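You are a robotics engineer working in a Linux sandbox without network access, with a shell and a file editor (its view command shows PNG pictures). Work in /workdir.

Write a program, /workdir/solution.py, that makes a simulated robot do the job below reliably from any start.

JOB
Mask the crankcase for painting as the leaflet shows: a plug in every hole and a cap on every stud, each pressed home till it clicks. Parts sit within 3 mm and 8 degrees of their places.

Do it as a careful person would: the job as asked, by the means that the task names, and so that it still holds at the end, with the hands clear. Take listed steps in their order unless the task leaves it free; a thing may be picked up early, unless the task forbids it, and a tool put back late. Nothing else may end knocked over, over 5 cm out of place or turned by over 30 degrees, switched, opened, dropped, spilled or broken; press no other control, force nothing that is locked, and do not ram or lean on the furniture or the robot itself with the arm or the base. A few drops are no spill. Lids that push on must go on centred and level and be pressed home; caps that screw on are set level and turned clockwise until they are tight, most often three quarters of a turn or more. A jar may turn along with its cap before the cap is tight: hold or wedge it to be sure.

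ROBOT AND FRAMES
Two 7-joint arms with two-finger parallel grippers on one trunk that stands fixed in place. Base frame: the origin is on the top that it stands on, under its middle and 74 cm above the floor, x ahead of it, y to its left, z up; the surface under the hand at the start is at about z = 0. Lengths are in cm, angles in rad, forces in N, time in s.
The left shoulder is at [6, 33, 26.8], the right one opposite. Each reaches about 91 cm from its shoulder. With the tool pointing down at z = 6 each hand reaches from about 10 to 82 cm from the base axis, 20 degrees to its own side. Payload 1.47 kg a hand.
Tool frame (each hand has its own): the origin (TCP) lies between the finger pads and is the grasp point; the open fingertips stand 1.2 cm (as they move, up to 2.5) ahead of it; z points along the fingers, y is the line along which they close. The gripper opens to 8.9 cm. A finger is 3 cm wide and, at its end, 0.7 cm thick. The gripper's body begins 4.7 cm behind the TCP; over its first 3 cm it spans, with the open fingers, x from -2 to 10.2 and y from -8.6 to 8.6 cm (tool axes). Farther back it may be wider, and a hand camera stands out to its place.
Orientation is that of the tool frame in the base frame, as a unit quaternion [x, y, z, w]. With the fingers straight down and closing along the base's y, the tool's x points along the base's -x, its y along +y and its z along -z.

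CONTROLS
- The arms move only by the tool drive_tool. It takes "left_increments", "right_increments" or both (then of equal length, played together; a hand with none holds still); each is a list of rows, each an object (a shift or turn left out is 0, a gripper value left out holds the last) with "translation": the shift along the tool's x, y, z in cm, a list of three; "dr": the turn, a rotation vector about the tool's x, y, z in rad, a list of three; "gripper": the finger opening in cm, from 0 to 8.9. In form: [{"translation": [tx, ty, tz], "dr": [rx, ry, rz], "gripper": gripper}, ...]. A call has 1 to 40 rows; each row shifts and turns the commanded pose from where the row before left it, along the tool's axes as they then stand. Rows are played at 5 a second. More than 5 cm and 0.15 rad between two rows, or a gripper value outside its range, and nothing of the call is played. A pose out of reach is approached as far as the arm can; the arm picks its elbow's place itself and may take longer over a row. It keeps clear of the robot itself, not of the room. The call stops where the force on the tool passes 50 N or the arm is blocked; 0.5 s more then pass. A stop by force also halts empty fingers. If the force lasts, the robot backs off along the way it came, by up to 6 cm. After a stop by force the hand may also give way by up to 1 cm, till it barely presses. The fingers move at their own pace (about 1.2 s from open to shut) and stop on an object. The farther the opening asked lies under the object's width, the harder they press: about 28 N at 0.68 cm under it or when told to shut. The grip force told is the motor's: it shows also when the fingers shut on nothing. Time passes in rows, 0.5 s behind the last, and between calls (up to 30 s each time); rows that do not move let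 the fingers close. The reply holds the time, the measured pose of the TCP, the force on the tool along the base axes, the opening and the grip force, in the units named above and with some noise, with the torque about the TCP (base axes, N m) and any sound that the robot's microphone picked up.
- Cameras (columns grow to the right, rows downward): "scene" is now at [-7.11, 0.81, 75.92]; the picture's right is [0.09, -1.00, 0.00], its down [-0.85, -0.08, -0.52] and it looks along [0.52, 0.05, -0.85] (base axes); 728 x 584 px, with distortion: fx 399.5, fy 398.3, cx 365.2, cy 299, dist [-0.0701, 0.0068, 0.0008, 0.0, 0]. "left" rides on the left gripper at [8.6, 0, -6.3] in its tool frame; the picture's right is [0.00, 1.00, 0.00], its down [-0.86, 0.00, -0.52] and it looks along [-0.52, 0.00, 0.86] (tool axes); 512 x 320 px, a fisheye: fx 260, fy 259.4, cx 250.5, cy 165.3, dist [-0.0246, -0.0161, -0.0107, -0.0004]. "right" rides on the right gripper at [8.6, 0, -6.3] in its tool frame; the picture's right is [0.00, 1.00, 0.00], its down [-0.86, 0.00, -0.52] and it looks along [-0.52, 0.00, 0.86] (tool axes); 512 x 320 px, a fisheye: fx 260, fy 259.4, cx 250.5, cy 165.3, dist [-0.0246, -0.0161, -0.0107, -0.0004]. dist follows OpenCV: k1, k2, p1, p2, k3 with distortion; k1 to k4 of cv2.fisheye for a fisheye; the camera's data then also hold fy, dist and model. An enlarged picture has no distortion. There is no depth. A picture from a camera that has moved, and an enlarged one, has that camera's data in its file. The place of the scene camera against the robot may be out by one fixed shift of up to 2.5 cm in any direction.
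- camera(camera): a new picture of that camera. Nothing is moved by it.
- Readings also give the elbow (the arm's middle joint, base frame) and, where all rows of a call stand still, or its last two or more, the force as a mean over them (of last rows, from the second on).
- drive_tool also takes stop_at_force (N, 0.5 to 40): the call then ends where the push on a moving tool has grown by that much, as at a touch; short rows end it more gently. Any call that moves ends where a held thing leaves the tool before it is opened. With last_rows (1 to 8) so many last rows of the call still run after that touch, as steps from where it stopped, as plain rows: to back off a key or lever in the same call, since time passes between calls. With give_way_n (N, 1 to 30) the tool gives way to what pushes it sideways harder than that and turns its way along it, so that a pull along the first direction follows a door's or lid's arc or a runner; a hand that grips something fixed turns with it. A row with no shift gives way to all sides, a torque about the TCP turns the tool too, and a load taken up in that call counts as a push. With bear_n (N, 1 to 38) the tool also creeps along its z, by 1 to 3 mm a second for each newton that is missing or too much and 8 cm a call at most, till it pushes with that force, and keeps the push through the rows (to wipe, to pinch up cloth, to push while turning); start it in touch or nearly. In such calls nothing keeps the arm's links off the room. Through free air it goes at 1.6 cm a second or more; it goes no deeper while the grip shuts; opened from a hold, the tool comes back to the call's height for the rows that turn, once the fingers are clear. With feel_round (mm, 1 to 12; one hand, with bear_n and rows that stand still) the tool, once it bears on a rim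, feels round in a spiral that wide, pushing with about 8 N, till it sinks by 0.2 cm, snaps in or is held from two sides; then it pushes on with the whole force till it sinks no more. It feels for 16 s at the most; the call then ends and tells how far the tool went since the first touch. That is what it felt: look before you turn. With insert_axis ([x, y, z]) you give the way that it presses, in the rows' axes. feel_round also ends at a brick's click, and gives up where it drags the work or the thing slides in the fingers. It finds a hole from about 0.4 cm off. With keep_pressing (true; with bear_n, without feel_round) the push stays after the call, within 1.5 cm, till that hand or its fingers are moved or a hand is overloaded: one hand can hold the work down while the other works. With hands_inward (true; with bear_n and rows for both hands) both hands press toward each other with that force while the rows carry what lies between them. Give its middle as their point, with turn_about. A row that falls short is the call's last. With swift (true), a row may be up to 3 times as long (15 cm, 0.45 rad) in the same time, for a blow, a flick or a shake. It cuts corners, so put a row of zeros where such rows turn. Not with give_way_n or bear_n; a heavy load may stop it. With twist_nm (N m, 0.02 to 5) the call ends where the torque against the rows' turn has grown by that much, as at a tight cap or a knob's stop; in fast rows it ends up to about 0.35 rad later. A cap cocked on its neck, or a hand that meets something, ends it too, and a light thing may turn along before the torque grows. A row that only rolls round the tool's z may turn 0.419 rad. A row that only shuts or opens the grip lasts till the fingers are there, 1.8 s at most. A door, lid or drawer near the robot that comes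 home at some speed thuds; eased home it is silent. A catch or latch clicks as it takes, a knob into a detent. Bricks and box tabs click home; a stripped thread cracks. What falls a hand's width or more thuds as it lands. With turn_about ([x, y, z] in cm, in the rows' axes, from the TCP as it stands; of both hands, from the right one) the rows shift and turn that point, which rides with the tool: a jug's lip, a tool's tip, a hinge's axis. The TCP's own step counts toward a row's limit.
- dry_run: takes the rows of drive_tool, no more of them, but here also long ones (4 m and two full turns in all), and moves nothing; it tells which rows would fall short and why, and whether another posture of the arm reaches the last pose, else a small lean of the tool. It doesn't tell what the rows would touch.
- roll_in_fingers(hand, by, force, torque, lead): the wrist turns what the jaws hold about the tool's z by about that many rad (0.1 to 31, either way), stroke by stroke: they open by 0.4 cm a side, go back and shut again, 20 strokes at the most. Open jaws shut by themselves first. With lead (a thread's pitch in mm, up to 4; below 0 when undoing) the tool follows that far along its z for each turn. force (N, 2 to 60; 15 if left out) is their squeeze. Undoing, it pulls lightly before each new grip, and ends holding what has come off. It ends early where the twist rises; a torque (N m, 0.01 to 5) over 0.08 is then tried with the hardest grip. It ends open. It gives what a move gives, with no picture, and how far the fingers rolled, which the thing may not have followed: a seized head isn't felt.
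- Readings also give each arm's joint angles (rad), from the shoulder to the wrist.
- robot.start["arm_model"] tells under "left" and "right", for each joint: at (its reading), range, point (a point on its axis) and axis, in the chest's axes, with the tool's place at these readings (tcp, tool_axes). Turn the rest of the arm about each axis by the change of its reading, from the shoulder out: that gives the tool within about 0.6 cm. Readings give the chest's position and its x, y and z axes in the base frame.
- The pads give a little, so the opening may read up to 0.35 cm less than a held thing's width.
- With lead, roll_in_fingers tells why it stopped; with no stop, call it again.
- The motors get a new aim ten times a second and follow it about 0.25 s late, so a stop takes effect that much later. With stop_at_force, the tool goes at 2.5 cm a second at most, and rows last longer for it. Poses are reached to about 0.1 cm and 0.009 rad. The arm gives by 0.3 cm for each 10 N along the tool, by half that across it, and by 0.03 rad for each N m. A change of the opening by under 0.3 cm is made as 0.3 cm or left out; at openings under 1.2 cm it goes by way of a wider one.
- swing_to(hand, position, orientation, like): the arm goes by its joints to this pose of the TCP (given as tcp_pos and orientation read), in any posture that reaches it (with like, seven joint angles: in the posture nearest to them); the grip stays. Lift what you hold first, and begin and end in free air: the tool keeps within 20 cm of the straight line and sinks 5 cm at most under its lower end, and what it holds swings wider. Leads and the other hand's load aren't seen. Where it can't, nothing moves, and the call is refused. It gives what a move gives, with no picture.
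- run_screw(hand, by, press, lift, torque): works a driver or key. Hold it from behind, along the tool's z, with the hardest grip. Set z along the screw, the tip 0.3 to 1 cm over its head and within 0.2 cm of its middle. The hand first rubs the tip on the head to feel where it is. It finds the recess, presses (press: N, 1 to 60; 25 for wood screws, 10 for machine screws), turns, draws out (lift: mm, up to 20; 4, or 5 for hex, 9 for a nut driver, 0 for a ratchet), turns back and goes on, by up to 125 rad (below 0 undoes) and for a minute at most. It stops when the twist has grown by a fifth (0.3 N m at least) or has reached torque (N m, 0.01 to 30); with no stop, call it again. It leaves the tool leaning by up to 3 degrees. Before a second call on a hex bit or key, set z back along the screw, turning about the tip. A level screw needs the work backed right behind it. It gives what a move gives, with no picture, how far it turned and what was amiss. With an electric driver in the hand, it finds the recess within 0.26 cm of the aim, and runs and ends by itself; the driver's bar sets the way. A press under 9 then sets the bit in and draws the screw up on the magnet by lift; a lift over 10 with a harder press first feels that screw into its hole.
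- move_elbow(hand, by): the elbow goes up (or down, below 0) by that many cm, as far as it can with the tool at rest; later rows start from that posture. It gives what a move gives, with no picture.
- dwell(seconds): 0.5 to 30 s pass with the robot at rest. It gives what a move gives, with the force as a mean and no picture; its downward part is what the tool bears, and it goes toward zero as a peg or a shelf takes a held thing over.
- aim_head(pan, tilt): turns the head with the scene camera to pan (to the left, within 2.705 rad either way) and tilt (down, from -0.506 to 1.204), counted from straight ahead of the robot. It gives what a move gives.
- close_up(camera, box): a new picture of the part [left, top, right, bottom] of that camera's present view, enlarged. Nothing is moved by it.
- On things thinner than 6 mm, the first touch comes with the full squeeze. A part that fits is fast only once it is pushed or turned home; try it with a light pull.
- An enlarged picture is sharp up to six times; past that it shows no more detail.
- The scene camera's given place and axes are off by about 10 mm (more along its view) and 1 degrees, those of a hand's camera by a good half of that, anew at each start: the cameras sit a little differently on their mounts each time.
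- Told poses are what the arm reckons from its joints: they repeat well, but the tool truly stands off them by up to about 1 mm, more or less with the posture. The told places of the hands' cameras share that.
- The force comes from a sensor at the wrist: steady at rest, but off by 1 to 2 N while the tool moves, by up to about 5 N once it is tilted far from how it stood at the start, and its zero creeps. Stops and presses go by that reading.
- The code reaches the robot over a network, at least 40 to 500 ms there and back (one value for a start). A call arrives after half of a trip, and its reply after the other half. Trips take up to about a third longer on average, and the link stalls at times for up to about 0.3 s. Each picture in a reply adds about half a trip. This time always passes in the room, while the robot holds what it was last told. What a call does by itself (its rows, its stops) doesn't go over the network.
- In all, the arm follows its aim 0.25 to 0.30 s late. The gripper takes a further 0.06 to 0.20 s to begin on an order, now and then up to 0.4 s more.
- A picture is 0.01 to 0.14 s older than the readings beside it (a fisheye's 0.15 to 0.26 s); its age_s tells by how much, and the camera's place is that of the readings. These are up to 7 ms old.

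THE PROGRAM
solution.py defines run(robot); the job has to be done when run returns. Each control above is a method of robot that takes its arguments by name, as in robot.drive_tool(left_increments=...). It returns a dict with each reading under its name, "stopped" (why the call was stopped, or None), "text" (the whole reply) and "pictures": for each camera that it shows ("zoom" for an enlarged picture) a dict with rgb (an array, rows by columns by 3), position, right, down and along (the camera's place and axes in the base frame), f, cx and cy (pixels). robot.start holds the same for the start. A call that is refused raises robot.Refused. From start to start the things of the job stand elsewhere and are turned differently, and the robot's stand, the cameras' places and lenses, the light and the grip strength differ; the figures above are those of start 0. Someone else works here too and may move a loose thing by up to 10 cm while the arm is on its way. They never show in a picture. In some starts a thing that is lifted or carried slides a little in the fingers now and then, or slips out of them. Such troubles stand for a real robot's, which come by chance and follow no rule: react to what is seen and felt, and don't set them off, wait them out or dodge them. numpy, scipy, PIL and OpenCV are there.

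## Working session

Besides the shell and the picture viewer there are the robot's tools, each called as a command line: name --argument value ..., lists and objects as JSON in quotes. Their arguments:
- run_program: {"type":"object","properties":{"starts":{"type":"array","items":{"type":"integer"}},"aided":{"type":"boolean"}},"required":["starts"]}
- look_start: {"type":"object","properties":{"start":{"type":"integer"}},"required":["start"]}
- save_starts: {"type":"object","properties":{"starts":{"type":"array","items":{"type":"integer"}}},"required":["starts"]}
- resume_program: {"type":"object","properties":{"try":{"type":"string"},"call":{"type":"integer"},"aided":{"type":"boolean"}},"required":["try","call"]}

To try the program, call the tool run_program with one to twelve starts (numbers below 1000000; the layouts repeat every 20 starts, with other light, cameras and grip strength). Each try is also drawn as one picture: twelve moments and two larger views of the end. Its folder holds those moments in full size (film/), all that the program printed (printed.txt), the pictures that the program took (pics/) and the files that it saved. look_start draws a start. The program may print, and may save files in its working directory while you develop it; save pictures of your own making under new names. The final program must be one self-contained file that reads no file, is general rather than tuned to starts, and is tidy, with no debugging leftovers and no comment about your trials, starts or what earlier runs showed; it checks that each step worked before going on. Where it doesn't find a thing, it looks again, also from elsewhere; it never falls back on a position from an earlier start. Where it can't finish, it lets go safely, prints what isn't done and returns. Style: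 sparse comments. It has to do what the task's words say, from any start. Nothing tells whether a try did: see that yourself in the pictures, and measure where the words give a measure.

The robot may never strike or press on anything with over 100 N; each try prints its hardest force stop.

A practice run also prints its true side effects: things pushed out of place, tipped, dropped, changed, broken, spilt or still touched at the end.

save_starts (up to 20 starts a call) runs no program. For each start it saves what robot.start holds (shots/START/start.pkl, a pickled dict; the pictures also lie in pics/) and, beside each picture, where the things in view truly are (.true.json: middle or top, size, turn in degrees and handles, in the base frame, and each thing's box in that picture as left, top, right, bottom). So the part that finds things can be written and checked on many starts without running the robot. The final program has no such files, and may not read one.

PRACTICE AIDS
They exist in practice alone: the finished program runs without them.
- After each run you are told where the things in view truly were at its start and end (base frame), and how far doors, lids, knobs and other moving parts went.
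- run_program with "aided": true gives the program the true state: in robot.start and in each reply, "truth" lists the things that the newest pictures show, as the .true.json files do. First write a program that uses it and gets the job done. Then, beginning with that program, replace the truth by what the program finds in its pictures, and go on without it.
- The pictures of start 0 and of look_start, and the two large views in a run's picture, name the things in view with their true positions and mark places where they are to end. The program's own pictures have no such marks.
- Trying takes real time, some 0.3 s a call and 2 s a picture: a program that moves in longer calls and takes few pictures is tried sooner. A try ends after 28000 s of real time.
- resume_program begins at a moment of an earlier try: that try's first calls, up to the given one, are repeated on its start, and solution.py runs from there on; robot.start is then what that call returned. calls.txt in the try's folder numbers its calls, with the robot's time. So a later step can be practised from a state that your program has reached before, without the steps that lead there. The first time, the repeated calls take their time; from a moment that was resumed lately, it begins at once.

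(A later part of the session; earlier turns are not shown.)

```bash
cd /workdir/src; cat a_geom.py b_arm.py c_motion.py
```

```text
"""Masks a crankcase: plugs in its holes and caps on its studs, in the leaflet's order."""
import cv2
import numpy as np
from scipy.ndimage import gaussian_filter, map_coordinates
from scipy.optimize import least_squares
from scipy.spatial.transform import Rotation

# Lengths are in cm, poses are 4x4 matrices in the base frame.
X, Y, Z = np.eye(3)
BOARD_TOP = 1.2
BOSS_TOP = 4.8


class Trouble(Exception):
    """A step did not work; the job may go on with another try."""


def unit(v):
    v = np.asarray(v, float)
    return v / np.maximum(np.linalg.norm(v, axis=-1, keepdims=True), 1e-9)


def pose(position=(0, 0, 0), turn=(0, 0, 0)):
    T = np.eye(4)
    T[:3, :3] = Rotation.from_rotvec(turn).as_matrix()
    T[:3, 3] = position
    return T


def frame(position, z, x):
    z = unit(z)
    y = unit(np.cross(z, x))
    T = np.eye(4)
    T[:3] = np.column_stack([np.cross(y, z), y, z, position])
    return T


def apply(T, points):
    return points @ np.swapaxes(T[..., :3, :3], -1, -2) + (T[:3, 3] if T.ndim == 2 else T[..., None, :3, 3])


def inverse(T):
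    return np.linalg.inv(T)


def rotvec(T):
    return Rotation.from_matrix(T[..., :3, :3]).as_rotvec()


def angle_between(a, b):
    return np.arccos(np.clip((unit(a) * unit(b)).sum(-1), -1, 1))


def heading(angle):
    return np.array([np.cos(angle), np.sin(angle), 0.0])


def grid(*axes):
    return np.stack(np.meshgrid(*axes, indexing='ij'), -1).reshape(-1, len(axes))


def beyond(a, b):
    """Distance from a region, given the signed distances from two bounds that cross."""
    return np.hypot(np.maximum(a, 0), np.maximum(b, 0)) + np.minimum(np.maximum(a, b), 0)


class Solid:
    """A prism from z0 to z1 in the frame T; plan gives the signed distance from its cross-section."""

    def __init__(self, T, plan, z0, z1):
        self.T, self.plan, self.z0, self.z1 = T, plan, z0, z1

    def distance(self, points):
        x, y, z = np.moveaxis((points - self.T[:3, 3]) @ self.T[:3, :3], -1, 0)
        return beyond(self.plan(x, y), np.maximum(self.z0 - z, z - self.z1))


def box(T, low, high):
    return Solid(T, lambda x, y: beyond(np.maximum(low[0] - x, x - high[0]), np.maximum(low[1] - y, y - high[1])),
                 low[2], high[2])


def cylinder(T, radius, z0, z1, bore=-1e3):
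    return Solid(T, lambda x, y: np.maximum(np.hypot(x, y) - radius, bore - np.hypot(x, y)), z0, z1)


def clearance(solids, centres, radii, limit=3.0):
    """The least gap between the solids and each set of balls; centres is (sets, balls, 3)."""
    middles = (centres.max(0) + centres.min(0)) / 2
    reach = np.linalg.norm(centres.max(0) - middles, axis=1) + radii + limit
    gaps = np.full(len(centres), limit)
    for solid in solids:
        near = solid.distance(middles) < reach
        if near.any():
            gaps = np.minimum(gaps, (solid.distance(centres[:, near]) - radii[near]).min(1))
    return gaps


# The right arm as balls (link, x, y, z, radius) about its shoulder, all joints at zero; the left is its mirror image.
ARM_BALLS = np.array([
    (0, 0, 0, -22, 7), (0, 0, 0, -14, 6), (1, 0, 0, -7, 5.5), (1, 0, 0, 0, 5.8), (2, 0, 7.5, 0, 5.7),
    (2, 0, 7.5, 6, 5.5), (2, 0, 7.5, 11.5, 5.7), (2, 0, 0, 11.5, 5.5), (2, 0, 0, 17, 5.2), (3, 0, 1, 23, 5),
    (3, 2.5, 2.5, 27, 5), (3, 5.25, 2.5, 29.3, 5.5), (3, 5.25, -2.5, 29.3, 5.2), (4, 5.25, -6.7, 29.3, 5.7),
    (4, 1.5, -6.5, 34, 5.4), (4, -2.5, -6.5, 39, 5.4), (4, -2.5, 0.5, 38.5, 5.4), (4, -2.5, 0, 44, 5.2),
    (4, -2.5, -3.5, 45, 5), (5, -2.5, 0, 50, 5), (5, -2.5, -4.5, 54.5, 3.8), (5, -2.5, -6.5, 59, 3.6),
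    (5, -2.5, -5, 63.55, 4.8), (6, -2.5, 1.5, 63.55, 5.2), (6, -10.1, 0.5, 63, 5.4), (6, -10.1, 0, 69.5, 4.6)])
# The gripper's body, camera and fittings as balls (x, y, z, radius) in the tool frame.
BODY_BALLS = np.array(
    [(x, y, -5.8, 1.25) for x in (-1.3, 1.3) for y in (-4.1, -1.4, 1.4, 4.1)]
    + [(0, y, z, r) for y in (-2.2, 2.2) for z, r in ((-8.3, 3.4), (-12.3, 3.9))]
    + [(9, 0, -8.2, 2.6), (6, 0, -10.5, 1.3), (-4.2, 0, -9.6, 2), (-4.2, 0, -11.2, 2), (0, -5.5, -16.5, 1.5)])
PAD = 1.5


def fingertip(width):
    return np.sqrt(30.25 - (width / 2 - 0.9) ** 2) - 2.99


def hand_balls(width, fine=False):
    """The hand at this opening as (x, y, z, radius); fine gives the fingers as points of their surface."""
    tip, y = fingertip(width), width / 2
    corner = np.array([0, np.interp(width, (0, 3.2, 8.9), (4.7, 6, 8)),
                       np.interp(width, (0, 3.2, 8.9), (-4, -4.8, -7)), 1.25])
    joint = np.array([0, y + 1.1, tip - 4.6, 1.15])
    side = [joint + (corner - joint) * s for s in (0, 0.33, 0.67, 1)] + [(corner + (0, 4, -9, 1.25)) / 2]
    if fine:
        xs = np.linspace(-1.55, 1.55, 9)
        side += [*grid(xs, (y, y + 0.35, y + 0.7), [tip], [0]),
                 *grid(xs[::2], (y, y + 0.7), tip - np.array([0.4, 0.8, 1.3, 1.9, 2.6, 3.4, 4.2]), [0]),
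                 *grid((-0.85, 0, 0.85), [y + 1.35], tip - np.array([0.9, 1.6, 2.4, 3.2]), [0])]
    else:
        side += [*grid((-0.8, 0.8), [y + 0.5], tip - np.array([0.7, 2, 3.3]), [1.1])]
    return np.vstack([side, np.array(side) * (1, -1, 1, 1), BODY_BALLS])


class Arm:
    """Kinematics and body of one arm; joint angles come as rows, many postures at once."""

    def __init__(self, start, side):
        model, axes = start['arm_model'][side], np.array(start['chest axes'])
        self.side, self.sign = side, 1 if side == 'right' else -1
        self.at, self.limits = np.array(model['at']), np.array(model['range']) + (0.12, -0.12)
        self.points = np.array(model['point']) @ axes + start['chest position']
        self.axes = unit(np.array(model['axis']) @ axes)
        tool_axes = np.array(model['tool_axes']) @ axes
        self.tool_at = frame(np.array(model['tcp']) @ axes + start['chest position'], tool_axes[2], tool_axes[0])
        self.twists = np.zeros((7, 4, 4))
        self.twists[:, :3, :3] = np.cross(np.eye(3), self.axes[:, None])
        self.twists[:, :3, 3] = np.cross(self.points, self.axes)
        self.link = ARM_BALLS[:, 0].astype(int)
        upright = np.c_[ARM_BALLS[:, 1:4] * (1, self.sign, 1) + self.points[0], np.ones(len(self.link))]
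        self.centres = inverse(self.links(np.zeros((1, 7)))[0, self.link]) @ upright[..., None]

    def links(self, q):
        angle = (q - self.at)[..., None, None]
        steps = np.eye(4) + np.sin(angle) * self.twists + (1 - np.cos(angle)) * (self.twists @ self.twists)
        chain = [np.broadcast_to(np.eye(4), (len(q), 4, 4))]
        for i in range(7):
            chain.append(chain[-1] @ steps[:, i])
        return np.stack(chain, 1)

    def tool(self, q):
        return self.links(q)[:, 7] @ self.tool_at

    def balls(self, q, hand):
        links = self.links(q)
        arm = (links[:, self.link] @ self.centres)[..., :3, 0]
        centres = np.concatenate([arm, apply(links[:, 7] @ self.tool_at, hand[:, :3])], 1)
        return centres, np.r_[ARM_BALLS[:, 4], hand[:, 3]]

    def solve(self, targets, q, steps=25):
        """Postures for the targets from the guesses q, the third joint kept; also which of them are valid."""
        q = np.array(q, float)
        for _ in range(steps):
            links = self.links(q)
            tools = links[:, 7] @ self.tool_at
            error = np.c_[(targets[:, :3, 3] - tools[:, :3, 3]) / 30, rotvec(targets @ inverse(tools))]
            if np.abs(error).max() < 1e-5:
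                break
            axes = (links[:, :7, :3, :3] @ self.axes[..., None])[..., 0]
            pivots = (links[:, :7, :3, :3] @ self.points[..., None])[..., 0] + links[:, :7, :3, 3]
            J = np.concatenate([np.cross(axes, tools[:, None, :3, 3] - pivots) / 30, axes], 2)
            J[:, 2] = 0
            change = (J @ np.linalg.solve(J.transpose(0, 2, 1) @ J + 1e-3 * np.eye(6), error[..., None]))[..., 0]
            q += change * np.minimum(1, 0.6 / np.maximum(np.abs(change).max(1, keepdims=True), 1e-9))
        q = (q + np.pi) % (2 * np.pi) - np.pi
        inside = ((q > self.limits[:, 0]) & (q < self.limits[:, 1])).all(1)
        return q, inside & (np.abs(error).max(1) < 1e-3) & (q[:, 3] > 0.6) & (q[:, 3] < 2.95)

    def postures(self, targets):
        """Valid postures for the targets, with the index of the target of each."""
        rows = grid(np.arange(len(targets)), (-1.2, -0.7, -0.25, 0.25, 0.7), (-1.6, 0, 1.6))
        index = rows[:, 0].astype(int)
        away = targets[index, :3, 3] - 20 * targets[index, :3, 2] - self.points[0]
        q = np.tile([0, -0.1, 0, 1.8, 0, 1.2, 0], (len(rows), 1))
        q[:, 0] = self.sign * np.arctan2(away[:, 1], away[:, 0]) - rows[:, 1]
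        q[:, 2], q[:, 4] = rows[:, 1], rows[:, 2]
        q, valid = self.solve(targets[index], q)
        _, first = np.unique(np.c_[index, q.round(1)][valid], axis=0, return_index=True)
        return q[valid][first], index[valid][first]


class Hand(Arm):
    """One arm with its planning and its moves."""

    def __init__(self, job, side):
        super().__init__(job.robot.start, side)
        self.job, self.robot = job, job.robot
        self.rng = np.random.default_rng(1)
        self.aim = self.pose
        self.opening = self.width
        self.load = np.zeros((0, 4))
        self.lens = self.robot.camera(camera=side)['pictures'][side]
        self.seat = inverse(self.pose) @ frame(self.lens['position'], self.lens['along'], self.lens['right'])
        self.mount = np.eye(4)

    def reading(self, name):
        return np.array(self.job.state[f'{self.side}_{name}'])

    @property
    def q(self):
        return self.reading('joint angles')

    @property
    def width(self):
        return float(np.clip(self.reading('grip_width'), 0, 8.9))

    @property
    def pose(self):
        return pose(self.reading('tcp_pos'), Rotation.from_quat(self.reading('orientation')).as_rotvec())

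    def shape(self):
        return np.vstack([hand_balls(self.width), self.load])

    def room(self, q, hand=None, solids=None):
        """The least gap of each posture to the room, the other arm and itself."""
        centres, radii = self.balls(q, self.shape() if hand is None else hand)
        link = np.r_[self.link, np.full(len(radii) - len(self.link), 7)]
        other = self.job.other(self)
        others, other_radii = other.balls(other.q[None], other.shape())
        solids = self.job.solids() if solids is None else solids
        gaps = [clearance(solids, centres[:, link > 1], radii[link > 1])]
        for a, b, rb in ((link > 1, others, other_radii + 2), (link > 4, centres[:, link < 3], radii[link < 3]),
                         (link == 7, centres[:, link == 4], radii[link == 4])):
            squares = ((centres[:, a] ** 2).sum(2)[:, :, None] + (b ** 2).sum(2)[:, None]
                       - 2 * centres[:, a] @ b.transpose(0, 2, 1))
            gaps.append((np.sqrt(np.maximum(squares, 0)) - radii[a, None] - rb).min((1, 2)))
        return np.minimum.reduce(gaps)

    def strain(self, q, travel=0.12):
        """How awkward each posture is."""
        edge = np.minimum(q - self.limits[:, 0], self.limits[:, 1] - q).min(1)
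        return (3 * np.maximum(0.35 - edge, 0) + 4 * np.maximum(0.5 - np.abs(q[:, 5]), 0) + 0.3 * np.abs(q[:, 2])
                + 2 * np.maximum(1 - q[:, 3], 0) + 0.15 * np.abs(q[:, 4]) + travel * np.abs(q - self.q).sum(1))

    def route(self, goal):
        """Postures that lead to the goal through free air, or None."""
        start, solids = self.q, self.job.solids()
        ends = self.room(np.array([start, goal]), solids=solids)

        def free(a, b):
            q = np.linspace(a, b, int(np.abs(a - b).max() / 0.04) + 3)
            need = np.minimum.reduce([np.full(len(q), 2.0), ends[0] - 0.15 + 4 * np.abs(q - start).max(1),
                                      ends[1] - 0.15 + 4 * np.abs(q - goal).max(1)])
            return all((self.room(q[part], solids=solids) >= need[part]).all() for part in (np.s_[::6], np.s_[:]))

        if free(start, goal):
            return [goal]
        trees = [[[start]], [[goal]]]
        for n in range(300):
            near, far = trees[n % 2], trees[1 - n % 2]
            path = near[self.rng.integers(len(near)) if n % 4 < 2 else 0]
            via = path[-1] + (far[0][0] - path[-1]) * self.rng.uniform(0, 0.6)
            via = np.clip(via + self.rng.normal(0, 0.12 + n / 500, 7), *self.limits.T)
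            if self.room(via[None], solids=solids)[0] < 2.5 or not free(path[-1], via):
                continue
            near.append(path + [via])
            for back in sorted(far, key=lambda p: np.abs(p[-1] - via).sum())[:2]:
                if free(via, back[-1]):
                    whole = near[-1] + back[::-1]
                    return (whole if n % 2 == 0 else whole[::-1])[1:]
        return None

    def travel(self, goal):
        for _ in range(4):
            path = self.route(goal)
            if path is None:
                raise Trouble('no free way')
            if all(self.swing(q) for q in path):
                return
        raise Trouble('the arm does not follow its way')

    def swing(self, goal):
        """Goes straight by the joints, in short stages; tells whether the arm kept to them."""
        start = self.q
        stages = int(np.ceil((np.abs(goal - start) / (0.6, 0.5, 0.6, 0.6, 0.9, 0.8, 1.6)).max() + 1e-6))
        for q in np.linspace(start, goal, stages + 1)[1:]:
            target = self.tool(q[None])[0]
            try:
                self.job.note(self.robot.swing_to(hand=self.side, position=target[:3, 3].tolist(), like=q.tolist(),
                                                  orientation=Rotation.from_matrix(target[:3, :3]).as_quat().tolist()))
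            except self.robot.Refused as refusal:
                print('refused', self.q, q, refusal)
                raise Trouble('the move was refused')
            self.aim = target
            if self.job.state['stopped']:
                self.aim = self.pose
                raise Trouble(self.job.state['stopped'])
            planned, real = self.balls(np.array([q, self.q]), self.load[:0])[0][:, self.link > 2]
            if np.abs(planned - real).max() > 3:
                print('off', q, self.q - q)
                return False
        return True

    def reach(self, targets, costs=0.0, margin=1.5):
        """Goes to the best of these poses; gives its index."""
        targets = np.array(targets)
        q, index = self.postures(targets)
        if len(q):
            gaps = self.room(q)
            cost = self.strain(q) + (np.zeros(len(targets)) + costs)[index] + 0.5 * (3 - gaps)
            for i in [i for i in np.argsort(cost) if gaps[i] > margin][:4]:
                if self.route(q[i]):
                    self.travel(q[i])
                    return index[i]
        raise Trouble('out of reach')

    def drive(self, rows, **options):
        self.job.note(self.robot.drive_tool(**{f'{self.side}_increments': rows}, **options))
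        if self.job.state['stopped'] or 'bear_n' in options:
            self.aim = self.pose
        return self.job.state

    def line(self, target, step=1.5, slow=0.0, **options):
        """Moves the tool straight to the target, the last slow cm gently; gives why it stopped, if it did."""
        change = inverse(self.aim) @ target
        shift, turn = change[:3, 3], rotvec(change)
        length = np.linalg.norm(shift)
        share = max(1 - slow / max(length, 1e-6), 0) if slow else 1
        fast = int(np.ceil(share * max(length / step, np.linalg.norm(turn) / 0.1, 1e-6)))
        gentle = int(np.ceil((1 - share) * max(length, np.linalg.norm(turn) * 2) / 0.1))
        marks = np.r_[np.linspace(0, share, min(fast, 12) + 1), np.linspace(share, 1, min(gentle, 28) + 1)[1:]]
        rows = [{'translation': (shift @ pose(turn=turn * a)[:3, :3] * (b - a)).tolist(), 'dr': (turn * (b - a)).tolist()}
                for a, b in zip(marks, marks[1:])]
        self.aim = target.copy()
        return self.drive(rows, **options)['stopped']

    def settle(self, target):
        """Goes to the target and takes out what the arm leaves short of it."""
        self.line(target, stop_at_force=8)
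        for _ in range(3):
            error = target @ inverse(self.pose)
            if np.linalg.norm(self.pose[:2, 3] - target[:2, 3]) < 0.04 and np.linalg.norm(rotvec(error)) < 0.012:
                break
            self.line(error @ self.aim, stop_at_force=8)

    def grip(self, opening):
        self.opening = float(opening)
        self.drive([{'gripper': self.opening}, {}])

    def look(self, point, size):
        """A view by the hand's camera of about that many cm round the point."""
        self.job.note(self.robot.dwell(seconds=0.5))
        return close_up(self.robot, self.side, self.lens, self.pose @ self.seat, self.mount, point, size)

    def sighting(self, point, distance, yaw, ahead=0.3, aside=0.0, lean=0.0):
        """The pose from which the camera sees the point at these angles from the tool's z."""
        T = frame(point, -Z, heading(yaw)) @ pose(turn=Y * lean)
        ray = unit([-np.tan(ahead), np.tan(aside), 1])
        return T @ pose(-distance * ray - self.seat[:3, 3])
```

```bash
cd /workdir/src; cat d_things.py f_grasp.py g_station.py
```

```text
class Kind:
    """A sort of part. Its frame has z from the top to the end that goes in; pieces are (z, radius) profiles."""

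    def __init__(self, name, pieces, colour, seats, seat_height):
        self.name, self.pieces, self.colour = name, [np.array(p, float) for p in pieces], colour
        self.seats, self.seat_height = np.array(seats, float), seat_height
        self.length = pieces[-1][-1][0]
        self.radius = max(p[:, 1].max() for p in self.pieces)
        self.grip_length, self.grip_radius = self.pieces[0].max(0)
        self.middle = Z * self.length / 2
        angles = np.linspace(0, 2 * np.pi, 48, endpoint=False)
        self.rings = [np.array([(r * np.cos(a), r * np.sin(a), z) for z, r in p for a in angles]) for p in pieces]
        self.surface = np.vstack(self.rings)[::3]

    def solids(self, T):
        return [cylinder(T, p[:, 1].max(), p[0, 0], p[-1, 0]) for p in self.pieces]


def flanged(flange, foot):
    return [[(0, 0.65), (0.1, 0.75), (1.6, 0.75)], [(1.6, flange), (1.9, flange)],
            [(1.9, foot), (2.53, foot), (2.8, foot - 0.12)]]


# A colour is a test on log(red / green) and log(green / blue); seats are in the crankcase's frame, from its widest bore.
SMALL = Kind('small plug', [[(0, 0.6), (0.1, 0.7), (1.6, 0.7)], [(1.6, 0.39), (2.25, 0.39), (2.5, 0.28)]],
             lambda a, b: (a > 0.55) & (b < 0.5 * a),
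             [(7.7, 0), (6.5, -12.2), (2.95, -17.99), (-2.95, -17.99), (-6.5, -12.2), (-7.7, 0), (-3.85, 6.67),
              (3.85, 6.67)], 6.4)
MEDIUM = Kind('medium plug', flanged(1.2, 0.85), lambda a, b: (a < -0.3) & (b > 0.1), [(2.6, -14), (-3.8, -8.6)], 6.7)
LARGE = Kind('large plug', flanged(1.7, 1.38), lambda a, b: (a + b < -0.42) & (b < -0.2), [(2.2, -8.6), (-2.2, -13.8)], 6.7)
WIDE = Kind('wide plug', flanged(2.3, 1.95), lambda a, b: (a > 0.42) & (b > 0.5) & (b > 0.6 * a) & (a + b > 1.15), [(0, 0)], 6.7)
CAP = Kind('stud cap', [[(0, 0.61), (0.15, 0.75), (2.45, 0.75), (2.5, 0.71)]],
           lambda a, b: (a > -0.1) & (a < 0.42) & (b > 0.62) & (b > 0.25 + 1.6 * a),
           [(3.65, 2.55), (3.65, -2.55), (-3.65, 2.55), (-3.65, -2.55)], 7.3)
KINDS = (SMALL, MEDIUM, LARGE, WIDE, CAP)
# Each hole as (x, y, radius, outer radius of its boss).
HOLES = np.array([(*seat, *radii) for kind, radii in zip(KINDS, ((0.44, 0.93), (0.9, 1.35), (1.43, 1.86), (2, 2.46)))
                  for seat in kind.seats])
CASE_FLOOR = 3.7
RACK_TOP = 2.1
RACK_HOLES = grid((-6, -2, 2, 6), (-2, 2), [0.42], [1.0])
STUD_TOP = 6.8


def case_outline(x, y):
    return np.hypot(x, y - np.clip(y, -12.2, 0)) - np.interp(y, (-12.2, 0), (6.5, 7.7))


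def case_solids(T):
    solids = [Solid(T, lambda x, y: case_outline(x, y) - 0.1, 0, CASE_FLOOR),
              Solid(T, lambda x, y: np.abs(case_outline(x, y) + 0.2) - 0.35, 0, BOSS_TOP - 0.35),
              box(T, (-7, -0.15, 0), (7, 0.15, CASE_FLOOR + 0.35)), box(T, (-0.15, -5.5, 0), (0.15, 7, CASE_FLOOR + 0.35))]
    solids += [cylinder(T @ pose((x, y, 0)), outer, 0, BOSS_TOP, inner) for x, y, inner, outer in HOLES]
    return solids + [cylinder(T @ pose((x, y, 0)), radius, 0, top)
                     for x, y in CAP.seats for radius, top in ((0.85, BOSS_TOP), (0.4, STUD_TOP))]


class Part:
    def __init__(self, kind, T, error=None):
        self.kind, self.T, self.error = kind, T, error

    @property
    def middle(self):
        return apply(self.T, self.kind.middle)

    @property
    def tilt(self):
        return angle_between(self.T[:3, 2], -Z)


class Grasps:
    """The ways to hold a kind of part: its pose in the tool frame, the width held and a cost for a poor hold."""

    def __init__(self, kind):
        angles = np.radians(np.r_[-180:-60:15, -60:60:7.5, 60:180:15])
        rows = []
        for number, piece in enumerate(kind.pieces if kind is not SMALL else kind.pieces[:1]):
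            (low, _), (high, radius) = piece.min(0), piece.max(0)
            tip = fingertip(2 * radius)
            axis = np.linspace(low + 0.1, high, 30)[:, None] * Z
            spots = (0.35, 0.75, 1.25)[:2 + (kind is CAP)] if number == 0 else [(low + high) / 2]
            for angle, x, depth, at in grid(angles, (-1.2, -1.05, -0.9, -0.5, 0, 0.5, 0.9, 1.2), (0.25, 0.4, 0.55, 0.8), spots):
                G = pose((x, 0, tip - depth), Y * angle) @ pose(-Z * at)
                line = apply(G, axis)
                inside = np.minimum(PAD - np.abs(line[:, 0]), tip - line[:, 2])
                contact = (inside > 0.05).mean() * (high - low - 0.1)
                cost = 1.5 * max(1.2 - contact, 0) + 4 * max(0.5 - inside.max(), 0) + 0.1 * abs(x) + 2 * (number > 0)
                rows.append((G, 2 * radius, cost, number == 0 and abs(angle) < 0.85))
        for turn, x, depth in grid((-np.pi / 2, np.pi / 2), (-1.2, -0.7, 0, 0.7, 1.2), (0.3, 0.5)):
            G = pose((x, 0, fingertip(kind.length) - depth), X * turn) @ pose(-kind.middle)
            rows.append((G, kind.length, 2.5 + 0.3 * abs(x) - depth, False))
        G, width, cost, seats = (np.array(column) for column in zip(*rows))

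        # The fingers must miss the part's wider pieces and, where it is to be seated, the boss under it.
        gap, boss = np.zeros(len(G)), np.zeros(len(G))
        under = kind.seat_height - BOSS_TOP
        for w in np.unique(width):
            same, hand = width == w, hand_balls(w + 0.1, True)
            points = apply(inverse(G[same]), hand[:, :3])
            wider = [s for s, p in zip(kind.solids(np.eye(4)), kind.pieces) if p[:, 1].max() > w / 2 + 0.01]
            gap[same] = clearance(wider if w != kind.length else [], points, hand[:, 3])
            boss[same] = clearance([cylinder(np.eye(4), 1, under, 9), cylinder(np.eye(4), 50, under + 0.8, 9)], points, hand[:, 3])
        keep = gap > 0.05
        self.G, self.width, self.seats = G[keep], width[keep], (seats & (boss > 0.12))[keep]
        self.cost = (cost + 3 * np.maximum(0.25 - gap, 0))[keep]


class Option:
    """A way for a hand to be at a part: the tool's pose there and above it, and the posture above it."""

    def __init__(self, cost, grasp, place, tool, hover, q, opening):
        self.cost, self.grasp, self.place, self.tool = cost, grasp, place, tool
        self.hover, self.q, self.opening = hover, q, opening


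def backed_off(tools, distance):
    """The poses moved as nearly upwards as keeps the part between the fingers."""
    y = tools[..., :3, 1]
    moved = tools.copy()
    moved[..., :3, 3] += distance * unit(Z - y * y[..., 2:])
    return moved


def raised(T, height):
    return pose(Z * height) @ T


def hand_gap(solids, tools, width):
    hand = hand_balls(width, True)
    return clearance(solids, apply(tools, hand[:, :3]), hand[:, 3], 0.6)


def options(hand, G, widths, costs, places, place_costs, solids, rise, travel=0.12, count=36):
    """Ways, the best first, to have a part at one of the places in one of the grasps G."""
    rolls = np.array([pose(turn=Z * a) for a in np.arange(24) * np.pi / 12])
    place, roll, grasp = grid(range(len(places)), range(len(rolls)), range(len(G))).T
    tools = (places[:, None, None] @ rolls[:, None] @ inverse(G)).reshape(-1, 4, 4)
    tilt = np.arccos(np.clip(-tools[:, 2, 2], -1, 1))
    cost = costs[grasp] + place_costs[place] + 0.8 * tilt ** 2 + 2.5 * np.abs(tools[:, 2, 1])
    live = np.flatnonzero((tilt < 1.07) & (np.abs(tools[:, 2, 1]) < 0.65))
    for width in np.unique(widths) if len(live) else ():
        same = live[widths[grasp[live]] == width]
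        corners = grid((-1.55, 1.55), (-width / 2 - 0.7, width / 2 + 0.7), [fingertip(width)])
        if len(same):
            cost[same[clearance(solids, apply(tools[same], corners), np.zeros(4), 0.2) < 0.09]] = np.inf
    live = live[np.argsort(cost[live])][:np.isfinite(cost[live]).sum()]

    opening, best = np.zeros(len(tools)), {}
    for chunk in np.split(live, np.arange(400, len(live), 400))[:25]:
        for width in np.unique(widths[grasp[chunk]]):
            same = chunk[widths[grasp[chunk]] == width]
            for way in (0, 0.6, 1.5):
                if len(same):
                    same = same[hand_gap(solids, backed_off(tools[same], way), width + 0.5 * (way > 0)) > 0.09]
            if not len(same):
                continue
            wide = np.array([np.minimum(hand_gap(solids, raised(tools[same], 0.35), width + extra) - 0.35,
                                        4 * (hand_gap(solids, tools[same], width + extra) - 0.08)) for extra in (1.2, 0.8, 0.5)])
            losses = 6 * np.maximum(-wide, 0) + np.array([0, 0.3, 0.9])[:, None]
            opening[same], cost[same] = width + np.array([1.2, 0.8, 0.5])[losses.argmin(0)], cost[same] + losses.min(0)
            for i in same[wide.max(0) > -0.28]:
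                key = place[i], *(tools[i, :3, :3] * 20).round().ravel()
                best[key] = min(best.get(key, i), i, key=lambda i: cost[i])
        if len(best) >= count:
            break
    chosen = np.array(sorted(best.values(), key=lambda i: cost[i]), int)

    found = []
    for batch in np.split(chosen, np.arange(count, len(chosen), count))[:4] if len(chosen) else ():
        hovers = raised(backed_off(tools[batch], 2), rise - 2)
        q, index = hand.postures(hovers)
        if len(q):
            low, valid = hand.solve(tools[batch[index]], q)
            gaps = np.minimum(hand.room(q, hand_balls(3)), hand.room(low, BODY_BALLS) + 0.5)
            total = (cost[batch[index]] + hand.strain(q, travel) / 2 + hand.strain(low, travel) / 2
                     + 0.6 * np.maximum(2.5 - gaps, 0) + np.abs(low - q).max(1))
            for i in np.flatnonzero(valid & (gaps > 1.1) & (np.abs(low - q).max(1) < 0.7)):
                n = batch[index[i]]
                found.append(Option(total[i], grasp[n], place[n], tools[n], hovers[index[i]], q[i], opening[n]))
        if len(found) > 8:
            break
    return sorted(found, key=lambda o: o.cost)


def find_board(views, case):
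    """The wooden board under the crankcase: its pose, with x away from the robot, and its half sizes."""
    step = 0.15
    xs, ys = np.arange(6, case[0, 3] + 35, step), np.arange(-65, 55, step) + case[1, 3]
    warmth = mosaic(views, [v.ratios[0] + v.ratios[1] for v in views], pose(Z * BOARD_TOP), xs, ys)
    away = case_outline(*apply(inverse(case), grid(xs, ys, [0])).T[:2]).reshape(warmth.shape)
    wood, metal = np.nanmedian(warmth[(away > 3) & (away < 7)]), np.nanmedian(warmth[away < -1])
    mask = ((warmth > 0.55 * wood + 0.45 * metal) & (warmth < wood + 0.45) | (away < 3)).astype(np.uint8)
    mask = cv2.morphologyEx(mask, cv2.MORPH_OPEN, cv2.getStructuringElement(cv2.MORPH_ELLIPSE, (21, 21)))
    contour = max(cv2.findContours(mask, cv2.RETR_EXTERNAL, cv2.CHAIN_APPROX_NONE)[0], key=cv2.contourArea)[:, 0]
    edge = np.c_[xs[contour[:, 1]], ys[contour[:, 0]], np.zeros(len(contour))]
    yaw = (np.radians(cv2.minAreaRect(edge[:, :2].astype(np.float32))[2]) + np.pi / 4) % (np.pi / 2) - np.pi / 4
    local = apply(pose(turn=-Z * yaw), edge)[:, :2]
    low, high = (np.array([np.median(c[np.abs(c - end(c)) < 0.6]) for c in local.T]) for end in (np.min, np.max))
    return pose(turn=Z * yaw) @ pose((*(low + high) / 2, 0)), (high - low + step) / 2


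def find_rack(views, case, board, half):
    def over_case(x, y):
        return case_outline(*apply(inverse(case), grid(x, y, [0])).T[:2]).reshape(len(x), len(y)) < 2.5

    T, score = find_holes(views, RACK_HOLES, RACK_TOP, board[:2, 3], half, 0.2, np.arange(0, np.pi, 0.06), over_case)
    T, score = find_holes(views, RACK_HOLES, RACK_TOP, T[:2, 3], (1, 1), 0.08, rotvec(T)[2] + np.arange(-4, 5) * 0.01)
    print('rack', T[:2, 3], rotvec(T), score)
    return [box(T, (-8.15, -4.15, 0), (8.15, 4.15, RACK_TOP))] if score > 0.15 else []


def find_leaflet(views, board, half):
    """The leaflet, which leans back behind the board."""
    greys = [v.grey for v in views]
    xs, ys = half[0] + np.arange(0.5, 9, 0.1), np.arange(-half[1] - 8, half[1] + 8, 0.15)
    rise = np.gradient(gaussian_filter(np.nanmean(np.log(mosaic(views, greys, board, xs, ys) + 10), 1), 1.5))
    foot = xs[np.argmax(rise > 0.6 * rise.max())]
    T = board @ pose((foot - 0.2, 0, 0), Y * -np.pi / 3)
    flat = np.log(mosaic(views, greys, T, np.arange(1, 7, 0.2), ys) + 10)
    lines = np.nan_to_num(np.median(np.abs(np.gradient(flat, axis=1)), 0))
    sides = ys[lines > 0.3 * lines.max()]
    print('leaflet', foot - half[0], T[:2, 3], sides.min() + board[1, 3], sides.max() + board[1, 3])
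    return box(T, (0, sides.min() - 0.3, -8), (31, sides.max() + 0.3, 0)), sides.min(), sides.max()
```

```bash
cd /workdir/src; cat e_vision.py
```

```text
def sample(image, pixels):
    return map_coordinates(image, [pixels[..., 1], pixels[..., 0]], order=1, mode='nearest')


def nudged(T, change):
    return T @ pose(change[:3], change[3:])


class View:
    """An undistorted picture; mount is the camera's true pose in its told one."""

    def __init__(self, picture, mount):
        self.rgb = picture['rgb'].astype(np.float32)
        self.told = frame(picture['position'], picture['along'], picture['right'])
        self.T = self.told @ mount
        self.f, self.centre = picture['f'], np.array([picture['cx'], picture['cy']])
        self.grey = cv2.GaussianBlur(self.rgb.mean(2), (0, 0), 0.8)
        logs = np.log(cv2.GaussianBlur(self.rgb, (0, 0), 0.9) + 4)
        self.ratios = logs[..., 0] - logs[..., 1], logs[..., 1] - logs[..., 2]
        self.fields = {}

    def project(self, points, T=None):
        T = self.T if T is None else T
        local = (points - T[:3, 3]) @ T[:3, :3]
        return local[..., :2] / np.maximum(local[..., 2:], 0.1) * self.f + self.centre

    def scale(self, point):
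        """Pixels to the cm at that point."""
        return self.f / max((point - self.T[:3, 3]) @ self.T[:3, 2], 0.1)

    def shows(self, pixels, border=2):
        return ((pixels > border) & (pixels < np.array(self.grey.shape[::-1]) - 1 - border)).all(-1)

    def field(self, kind):
        """Each pixel's distance from the edge of the kind's colour, below zero inside."""
        if kind not in self.fields:
            mask = cv2.medianBlur(kind.colour(*self.ratios).astype(np.uint8), 3)
            blobs = [c for c in cv2.findContours(mask, cv2.RETR_EXTERNAL, cv2.CHAIN_APPROX_NONE)[0] if len(c) > 12]
            mask = cv2.drawContours(mask * 0, blobs, -1, 1, cv2.FILLED)
            field = signed_distance(mask)
            if blobs:
                # The true edge lies where the colour is half way between that inside and that outside.
                inner, outer = (cv2.GaussianBlur(self.rgb * zone[..., None], (0, 0), 2.5)
                                / (cv2.GaussianBlur(zone.astype(np.float32), (0, 0), 2.5)[..., None] + 1e-6)
                                for zone in ((field < -2.5) & (field > -5), (field > 1.5) & (field < 4)))
                share = ((self.rgb - outer) * (inner - outer)).sum(2) / (((inner - outer) ** 2).sum(2) + 1e-3)
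                band = (field > -2.5) & (field < 1.5)
                field = signed_distance(cv2.medianBlur(np.where(band, share > 0.5, mask).astype(np.uint8), 3))
            self.fields[kind] = cv2.GaussianBlur(field, (0, 0), 0.8)
        return self.fields[kind]


def close_up(robot, name, lens, camera, mount, point, size):
    x, y, z = apply(inverse(camera @ mount), np.asarray(point, float))
    off = np.arctan2(np.hypot(x, y), z) if lens.get('model') == 'fisheye' else np.hypot(x, y) / max(z, 1)
    middle = unit([x, y]) * off * (1 + lens['dist'][0] * off ** 2) * lens['f'] + (lens['cx'], lens['cy'])
    whole = np.array(lens['rgb'].shape[1::-1])
    half = np.clip(lens['f'] * size / 2 / np.linalg.norm([x, y, z]), 45, whole[1] / 2 - 1)
    middle = np.clip(middle, half, whole - half)
    corners = np.r_[middle - half, middle + half].round().astype(int).tolist()
    return View(robot.close_up(camera=name, box=corners)['pictures']['zoom'], mount)


def signed_distance(mask):
    inner, outer = (cv2.distanceTransform(m, cv2.DIST_L2, 5).clip(0, 500) for m in (mask, 1 - mask))
    return outer - inner + mask - 0.5


def mosaic(views, images, T, xs, ys):
    """The images, one for each view, drawn on the plane z = 0 of T, rows along its x; NaN where it isn't seen."""
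    points = apply(T, grid(xs, ys, [0]))
    whole = np.full(len(points), np.nan, np.float32)
    for view, image in zip(views, images):
        pixels = view.project(points)
        shown = view.shows(pixels)
        whole[shown] = sample(image, pixels[shown])
    return whole.reshape(len(xs), len(ys))


def find_holes(views, holes, height, middle, half, step, yaws, hidden=None):
    """The pose, within half of the middle, at which a pattern of dark holes fits best, and how well."""
    count = int((np.hypot(holes[:, 0], holes[:, 1]) + holes[:, 3]).max() / step) + 1
    span = np.arange(-count, count + 1) * step
    xs, ys = (np.arange(m - h + span[0], m + h + span[-1], step) for m, h in zip(middle, half))
    flat = mosaic(views, [v.rgb[..., 1] for v in views], pose(Z * height), xs, ys)
    if hidden:
        flat[hidden(xs, ys)] = np.nan
    flat = np.log(cv2.GaussianBlur(np.nan_to_num(flat, nan=views[0].grey.mean()), (0, 0), 1) + 30)
    best = None, -np.inf
    for yaw in yaws:
        pattern = np.zeros((len(span), len(span)), np.float32)
        for (x, y), (inner, outer) in zip(holes[:, :2] @ pose(turn=Z * yaw)[:2, :2].T, holes[:, 2:]):
            distance = np.hypot(span[:, None] - x, span - y)
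            for zone, weight in ((distance < inner, -1), ((distance > inner) & (distance < outer), 1)):
                pattern[zone] = weight / zone.sum() / len(holes)
        score = cv2.matchTemplate(flat, pattern, cv2.TM_CCORR)
        i, j = np.unravel_index(score.argmax(), score.shape)
        if score[i, j] > best[1]:
            best = pose((xs[i + count], ys[j + count], 0), Z * yaw), score[i, j]
    return best


def hole_edges(view, camera, case, reach):
    """Points of the holes' edges in the case's frame, with the pixel found for each and the way across the edge."""
    rows = grid(np.arange(len(HOLES)), np.linspace(0, 2 * np.pi, 28, endpoint=False))
    hole, outward = HOLES[rows[:, 0].astype(int)], np.c_[np.cos(rows[:, 1]), np.sin(rows[:, 1]), 0 * rows[:, 1]]
    points = np.c_[hole[:, :2], np.full(len(hole), BOSS_TOP - 0.03)] + hole[:, 2:3] * outward
    pixels = view.project(apply(case, points[:, None] + outward[:, None] * np.linspace(-reach, reach, 31)[:, None]), camera)
    slope = np.gradient(gaussian_filter(sample(view.grey, pixels), (0, 1)), axis=1)
    best = slope.argmax(1)
    found = pixels[np.arange(len(best)), best]
    along = view.project(apply(case, points + 0.05 * np.cross(Z, outward)), camera) - pixels[:, 15]
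    good = (best > 0) & (best < 30) & view.shows(found, 6) & (slope.max(1) > 0.4 * np.median(slope.max(1)))
    return points[good], found[good], unit(along[good, ::-1] * (1, -1))


def fit_case(views, case, mount, case_play, mount_play, reaches=(0.3, 0.2, 0.12, 0.08)):
    """Fits the crankcase's pose and the camera's mount to the holes' edges; the plays tell how free each is."""
    play = np.r_[case_play, mount_play]
    x = np.zeros(12)
    for reach in reaches:
        edges = [hole_edges(v, v.told @ nudged(mount, x[6:] * play[6:]), nudged(case, x[:6] * play[:6]), reach)
                 for v in views]

        def misses(x):
            C, M = nudged(case, x[:6] * play[:6]), nudged(mount, x[6:] * play[6:])
            return np.concatenate([((v.project(apply(C, points), v.told @ M) - found) * across).sum(1) / v.scale(C[:3, 3])
                                   for v, (points, found, across) in zip(views, edges)] + [x * 0.03]) / 0.03

        fit = least_squares(misses, x, loss='soft_l1', max_nfev=12)
        x = fit.x
    return nudged(case, x[:6] * play[:6]), nudged(mount, x[6:] * play[6:]), np.median(np.abs(fit.fun)) * 0.03


def calibrate(views, case):
    """The crankcase's pose and the camera's mount from views of many sides, and how well they fit."""
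    seen = []
    for view in views:
        T, _, height = max(((*find_holes([view], HOLES, z, case[:2, 3], (4.5, 4.5), 0.15, [rotvec(case)[2]]), z)
                            for z in BOSS_TOP + np.arange(-2.4, 2.5, 0.4)), key=lambda hit: hit[1])
        seen.append(T[:3, 3] + Z * (height - BOSS_TOP))
    A = np.vstack([np.c_[X, Y, -v.told[:3, :3]] for v in views])
    x = least_squares(lambda x: A @ x - np.ravel(seen), np.r_[case[:2, 3], 0, 0, 0], loss='soft_l1', f_scale=0.1).x
    return fit_case(views, pose((*x[:2], 0), rotvec(case)), pose(x[2:]), (1, 1, 0, 0, 0, 0.05), [0.5] * 3 + [0.01] * 3)


def outline(kind, T, view):
    """Points of the part, in its own frame, that lie on its silhouette."""
    hulls, points = [], []
    for ring in kind.rings:
        pixels = view.project(apply(T, ring)).astype(np.float32)
        order = cv2.convexHull(pixels, returnPoints=False)[:, 0]
        loop = np.r_[order, order[0]]
        length = np.r_[0, np.cumsum(np.linalg.norm(np.diff(pixels[loop], axis=0), axis=1))]
        at = np.arange(0, length[-1], 0.07 * view.scale(T[:3, 3]))
        hulls.append(pixels[order])
        points.append(np.stack([np.interp(at, length, c) for c in ring[loop].T], 1))
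    return np.array([p for i, piece in enumerate(points) for p, pixel in zip(piece, view.project(apply(T, piece)))
                     if all(cv2.pointPolygonTest(hull, tuple(pixel), False) < 0 for j, hull in enumerate(hulls) if j != i)])


def fit_part(kind, T, views, play=(1, 1, 1, 1, 1), rounds=(0.3, 0.1, 0.04, 0.03)):
    """Fits the part's silhouettes to its colour. Play: how far it may shift along, and turn about, the axes of T."""
    start, play, x = T @ pose(kind.middle), np.r_[play, 0], np.zeros(6)

    def placed(x):
        return nudged(start, x * play) @ pose(-kind.middle)

    def misses(x):
        T = placed(x)
        return np.concatenate([sample(v.field(kind), v.project(apply(T, p))) / v.scale(T[:3, 3])
                               for v, p in zip(views, outlines)])

    for tolerance in rounds:
        outlines = [outline(kind, placed(x), v) for v in views]
        outlines = [p[v.shows(v.project(apply(placed(x), p)))] for v, p in zip(views, outlines)]
        for _ in range(3):
            miss = misses(x)
            J = np.stack([(misses(x + 0.004 * e) - miss) / 0.004 for e in np.eye(6)], 1)
            weight = 1 / (1 + (miss / tolerance) ** 2)
            x -= np.linalg.solve(J.T * weight @ J + 0.01 * np.eye(6), J.T * weight @ miss + 0.01 * x).clip(-0.3, 0.3)
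    miss = misses(x)
    return Part(kind, placed(x), np.abs(miss).clip(0, 0.12).mean() if len(miss) > 30 else 1)


def mouth_doubt(part, views):
    """For a cap: grows where an end in view looks dark though closed, or light though open."""
    doubt = 0
    for view in views if part.kind is CAP else ():
        facing = unit(view.T[:3, 3] - part.middle) @ part.T[:3, 2]
        if abs(facing) > 0.35:
            spots = view.project(apply(part.T, grid((-0.15, 0, 0.15), (-0.15, 0, 0.15), [CAP.length * (facing > 0)])))
            body = view.project(apply(part.T, CAP.surface * (0.8, 0.8, 0.8) + 0.2 * CAP.middle))
            dark = np.median(sample(view.grey, spots)) < 0.45 * np.percentile(sample(view.grey, body), 75)
            doubt += 0.01 * (dark != (facing > 0))
    return doubt


def best_pose(kind, point, views, gap):
    """The pose, of all ways to stand or lie near the point, that fits the views best."""
    axes = [Z, -Z] + [heading(a) * np.cos(rise) + Z * np.sin(rise)
                      for rise in (-0.7, 0, 0.7) for a in np.arange(0, 6.28, 0.785 if rise else 0.393)]
    guesses = []
    for axis in axes:
        T = frame(point - axis * (kind.length - kind.grip_length / 2 - 0.65), axis, (0.3, 0.7, 0.2))
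        guesses.append(fit_part(kind, T, views, rounds=(0.3,)))
    fits = [fit_part(kind, g.T, views) for g in sorted(guesses, key=lambda g: g.error)[:4]]
    best = min(fits, key=lambda p: p.error)
    fits.append(fit_part(kind, best.T @ pose(2 * kind.middle, X * np.pi), views))
    return min(fits, key=lambda p: p.error + mouth_doubt(p, views) + 0.02 * np.clip(abs(gap(p)) - 0.15, 0, 1))


def parts_near(views, point, reach, known, gap):
    """The parts that all the views show within reach of the point, but for the known ones."""
    span = np.arange(-reach, reach, 0.2)
    cells = grid(point[0] + span, point[1] + span, np.arange(0.5, 7.5, 0.25))
    pixels = [v.project(cells) for v in views]
    seen = np.all([v.shows(p) for v, p in zip(views, pixels)], 0)
    cells, pixels = cells[seen], [p[seen] for p in pixels]
    parts = []
    for kind in KINDS if len(cells) else ():
        depth = np.array([-sample(v.field(kind), p) / v.scale(point) for v, p in zip(views, pixels)])
        inside = depth.min(0) > 0.3
        spots, depth = cells[inside], depth.min(0)[inside] + 0.3 * depth.mean(0)[inside]
        taken = [p for p in known if p.kind is kind]
        while len(spots):
            if not taken:
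                seed = spots[depth > depth.max() - 0.05]
                seed = seed[np.linalg.norm(seed - spots[depth.argmax()], axis=1) < 1.3].mean(0)
                part = best_pose(kind, seed, views, gap)
                parts.append(part)
                depth[np.linalg.norm(spots - seed, axis=1) < 1.4] = 0
            else:
                part = taken.pop()
            covered = np.zeros(len(spots), bool)
            for view in views:
                hull = cv2.convexHull(view.project(apply(part.T, kind.surface)).astype(np.float32))
                covered |= [cv2.pointPolygonTest(hull, tuple(p), False) > 0 for p in view.project(spots)]
            keep = ~covered & (depth > 0)
            spots, depth = spots[keep], depth[keep]
    return parts
```

```bash
cd /workdir/src; cat x_base.py x2.py x3.py; cat ../w/t6.py ../w/dev.py; ls ../shots ../shots/6 ../shots/6/pics
```

```text
import time,pickle
np.set_printoptions(precision=3,suppress=True,linewidth=200)
RIM=np.array([(7.7,0),(6.5,-12.2),(2.95,-18.02),(-2.95,-18.02),(-6.5,-12.2),(-7.7,0),(-3.85,6.668),(3.85,6.668)])
class XJob:
    def __init__(s,robot,c):
        if 'arm_model' not in robot.start: print('no model'); robot.start['arm_model']=pickle.load(open('/workdir/shots/15/start.pkl','rb'))['arm_model']
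        s.robot=robot; s.state=robot.start; s.case=pose((*c,0)); s.left=Hand(s,'left'); s.right=Hand(s,'right'); s.log=[]
    def other(s,h): return s.left if h is s.right else s.right
    def solids(s):
        C=s.case; I=np.eye(4)
        return [box(I,(-50,-200,-20),(200,200,0)),box(C,(-16.5,-42,0),(15.4,31,1.2)),box(C,(-7,12.5,0),(10,21.5,3.8)),box(C,(-8.7,-19,0),(8.7,7.7,4.8)),box(C,(-4.2,-3.2,0),(4.2,3.2,6.8)),
          box(C@pose((16.3,0,0),(0,.52,0)),(0,-29,0),(5,17.5,31)),box(C,(34,-200,0),(60,200,200)),box(C,(-100,54.5,0),(60,100,200)),box(I,(-12,-5,0),(9,5,30)),box(I,(-14,-6,0),(4,6,85))]
    def snap(s,h,p,size,name=''):
        z=h.look(p,size); s.log.append((name,h.side,dict(s.state),z.rgb.astype(np.uint8),z.told,z.f,z.centre)); return z
    def save(s): pickle.dump(s.log,open('log.pkl','wb'))
def tilted(p,az,tilt):
    """tool leaning by tilt towards its own x; az is where the tool's x heads"""
    d=heading(az); return frame(p,-Z*np.cos(tilt)+d*np.sin(tilt),d*np.cos(tilt)+Z*np.sin(tilt))
def aimed(p,dist,az,el):
    """tool pose whose camera looks at p from dist, heading az (view dir), el below level"""
    v=heading(az)*np.cos(el)-Z*np.sin(el); cam=frame(np.array(p)-v*dist,v,np.cross(v,Z) if el<1.57 else np.cross(heading(az),Z))
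    return cam@inverse(frame((8.6,0,-6.3),(-.52,0,.86),Y))
CM=frame((8.6,0,-6.3),(-.52,0,.86),Y)
def show(h,tag):
    s=h.job.state; e=inverse(h.aim)@h.pose
    print(tag,'t',s['clock'],'pos',h.pose[:3,3],'err',e[:3,3].round(2),'F',h.reading('ft_force'),'w',h.reading('grip_width'),h.reading('grasp_force'),s['stopped'],[l for l in s['text'].split('\n') if 'ound' in l or 'click' in l or 'heard' in l] or '')
def extra(s): return [l for l in s['text'].split('\n') if not l.startswith(('left_','right_','chest','head','clock','right j'))]
def run(robot):
    J=XJob(robot,(32.5,3.5)); R,L=J.right,J.left
    T=R.pose; T[2,3]-=.31; R.aim=T.copy()
    for i in range(9):
        T[2,3]-=.1; R.line(T); show(R,'in%d'%i); print(extra(J.state),[k for k in J.state if not k.startswith(('left','right'))] if i==0 else '')
        if abs(R.reading('ft_force')[2])>32: break
    R.grip(3); T[2,3]+=4; R.line(T); R.grip(0); T[2,3]=6.5+2.45+.3; R.line(T); show(R,'over')
    R.drive([{}]*8,bear_n=30); show(R,'bear'); print(extra(J.state))
    T[2,3]+=4; R.line(T); J.snap(R,(24.8,3.5,5),6)
def calibrate(J,h,case,plan):
    views=[]
    for k,(yaw,lean) in enumerate(plan):
        p=apply(case,np.array([0,(0,-12)[k%2],4.8]))
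        try: h.reach([h.sighting(p,d,yaw+e,.3,0,lean) for d in (17,21) for e in (0,.4,-.4)],[0,.3,.3,.5,.8,.8])
        except Trouble as e: print('cal',yaw,lean,e); continue
        views.append(J.snap(h,p,20,'cal'))
    hits=[find_holes([v],4.8,case[:2,3],(24,24),.12,HOLES,[0]) for v in views]
    A=np.vstack([np.c_[np.eye(2),-v.told[:2,:2]] for v in views]); b=np.concatenate([T[:2,3] for T,s in hits])
    x=np.linalg.lstsq(A,b,rcond=None)[0]; print(x,(A@x-b).std())
    C,M,e=fit_case(views,pose((*x[:2],0)),pose((*x[2:],0)),(1,1,.05,0,0,.05),(.5,.5,.5,.01,.01,.01)); print(h.side,C[:3,3],rotvec(C),M[:3,3],rotvec(M),e,J.state['clock'])
    h.mount=M; return C
def run(robot):
    t0=time.time()
    truth=robot.start['truth']
    lens=robot.start['pictures']['scene']; cam=frame(lens['position'],lens['along'],lens['right']); I=np.eye(4)
    v=close_up(robot,'scene',lens,cam,I,(35,0,0),100)
    C,s=find_holes([v],4.8,(35,0),(25,45),.2,HOLES,np.arange(-np.pi,np.pi,.07)); print(C[:2,3],rotvec(C),s,time.time()-t0)
    c=np.round((C[:2,3]-[32.5+1.2,-1.5])/5)*5+[32.5,-1.5]
    J=XJob(robot,c); R,L=J.right,J.left
    L.grip(6); R.grip(6)
    park=lambda h: h.travel(np.r_[-.15,-1,0,2,0,2,h.q[6]])
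    park(L); park(R)
    tiles=[close_up(robot,'scene',lens,cam,I,(c[0]+3,c[1]+y,0),50) for y in (-38,-5,28)]+[close_up(robot,'scene',lens,cam,I,(c[0],c[1]-6,4),26)]
    for h in (L,R):
        calibrate(J,h,J.case,[(np.pi,0),(np.pi,.4),(np.pi/2,0),(0,-.3),(-np.pi/2,0),(-np.pi/2,.4),(-2.4,-.4)])
        for t in truth if isinstance(truth,list) else truth['things']:
            p=np.array(t['centre'])
            if (p[1]>c[1]+5)!=(h is L): continue
            vs=[]
            try:
                for k in range(2):
                    Ts=[h.sighting(p,17,y,a,b) for y in np.arange(0,6.28,.785) for a,b in ((.3,-.42),(.3,0),(.3,.42),(.05,.2),(.05,-.2))]
                    cost=[sum(5*max(0,.7-np.arccos(np.clip(unit((T@h.seat)[:3,3]-p)@unit(v.T[:3,3]-p),-1,1))) for v in vs) for T in Ts]
                    h.reach(Ts,cost); vs.append(J.snap(h,p,12,(t,h.mount)))
            except Trouble as e: print(t,e)
        park(h)
    J.save(); print(time.time()-t0)
from dev import *
I=np.eye(4)
for run,c in (('012_start18',(32.5,3.55)),('012_start6',(37.5,3.55))):
    fs=sorted(glob.glob(f'../runs/{run}/pics/*zoom.png'))[1:5]; vs=[View(pic(f),I) for f in fs]; t=time.time()
    C=pose((*c,0)); z=vs[3]
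    T,s,h=max(((*find_holes([z],HOLES,h,c,(5,5),.15,[0]),h) for h in 4.8+np.arange(-5,5.1,.5)),key=lambda a:a[1])
    M0=inverse(z.told)@pose(C[:3,3]-T[:3,3]-Z*(h-4.8))@z.told
    _,M,e=fit_case([z],C,M0,np.zeros(6),[1]*3+[.017]*3); print(s,h,M[:3,3],rotvec(M),e,time.time()-t)
    vs=[View(pic(f),M) for f in fs[:3]]
    B,half=find_board(vs,C); print(B[:2,3]-c-half,B[:2,3]-c+half,rotvec(B),time.time()-t)
    find_rack(vs,C,B,half); find_leaflet(vs,B,half); print(time.time()-t)
for k in KINDS:
    t=time.time(); g=Grasps(k); print(k.name,len(g.G),g.seats.sum(),time.time()-t)
import sys,json,pickle,time,glob
sys.path.insert(0,'/workdir')
import numpy as np,cv2
from solution import *
from mont import mont
np.set_printoptions(precision=3,suppress=True,linewidth=200)
def pic(f):
    f=f[:-4] if f.endswith('.png') else f
    d=json.load(open(f+'.json')); d['rgb']=cv2.imread(f+'.png')[...,::-1].copy(); return d
def draw(v,parts,k=1):
    im=cv2.resize(v.rgb[...,::-1].astype(np.uint8),None,fx=k,fy=k,interpolation=cv2.INTER_CUBIC)
    for p in parts:
        for u in v.project(apply(p.T,outline(p.kind,p.T,v))): cv2.circle(im,tuple(int(round((a+.5)*k-.5)) for a in u),1,(255,255,0),-1)
        u=v.project(p.T[:3,3]); cv2.circle(im,tuple(int(a*k) for a in u),3,(255,0,255),-1)
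    return im
def lv(e,M):
    T=e[4]; return View(dict(rgb=e[3],position=T[:3,3],along=T[:3,2],right=T[:3,0],f=e[5],cx=e[6][0],cy=e[6][1]),M)
../shots:
0
1
10
11
12
13
14
15
16
17
18
19
2
3
4
5
6
7
8
9

../shots/6:
pics
start.pkl

../shots/6/pics:
000_left.json
000_left.png
000_left.true.json
000_right.json
000_right.png
000_right.true.json
000_scene.json
000_scene.png
000_scene.true.json
```

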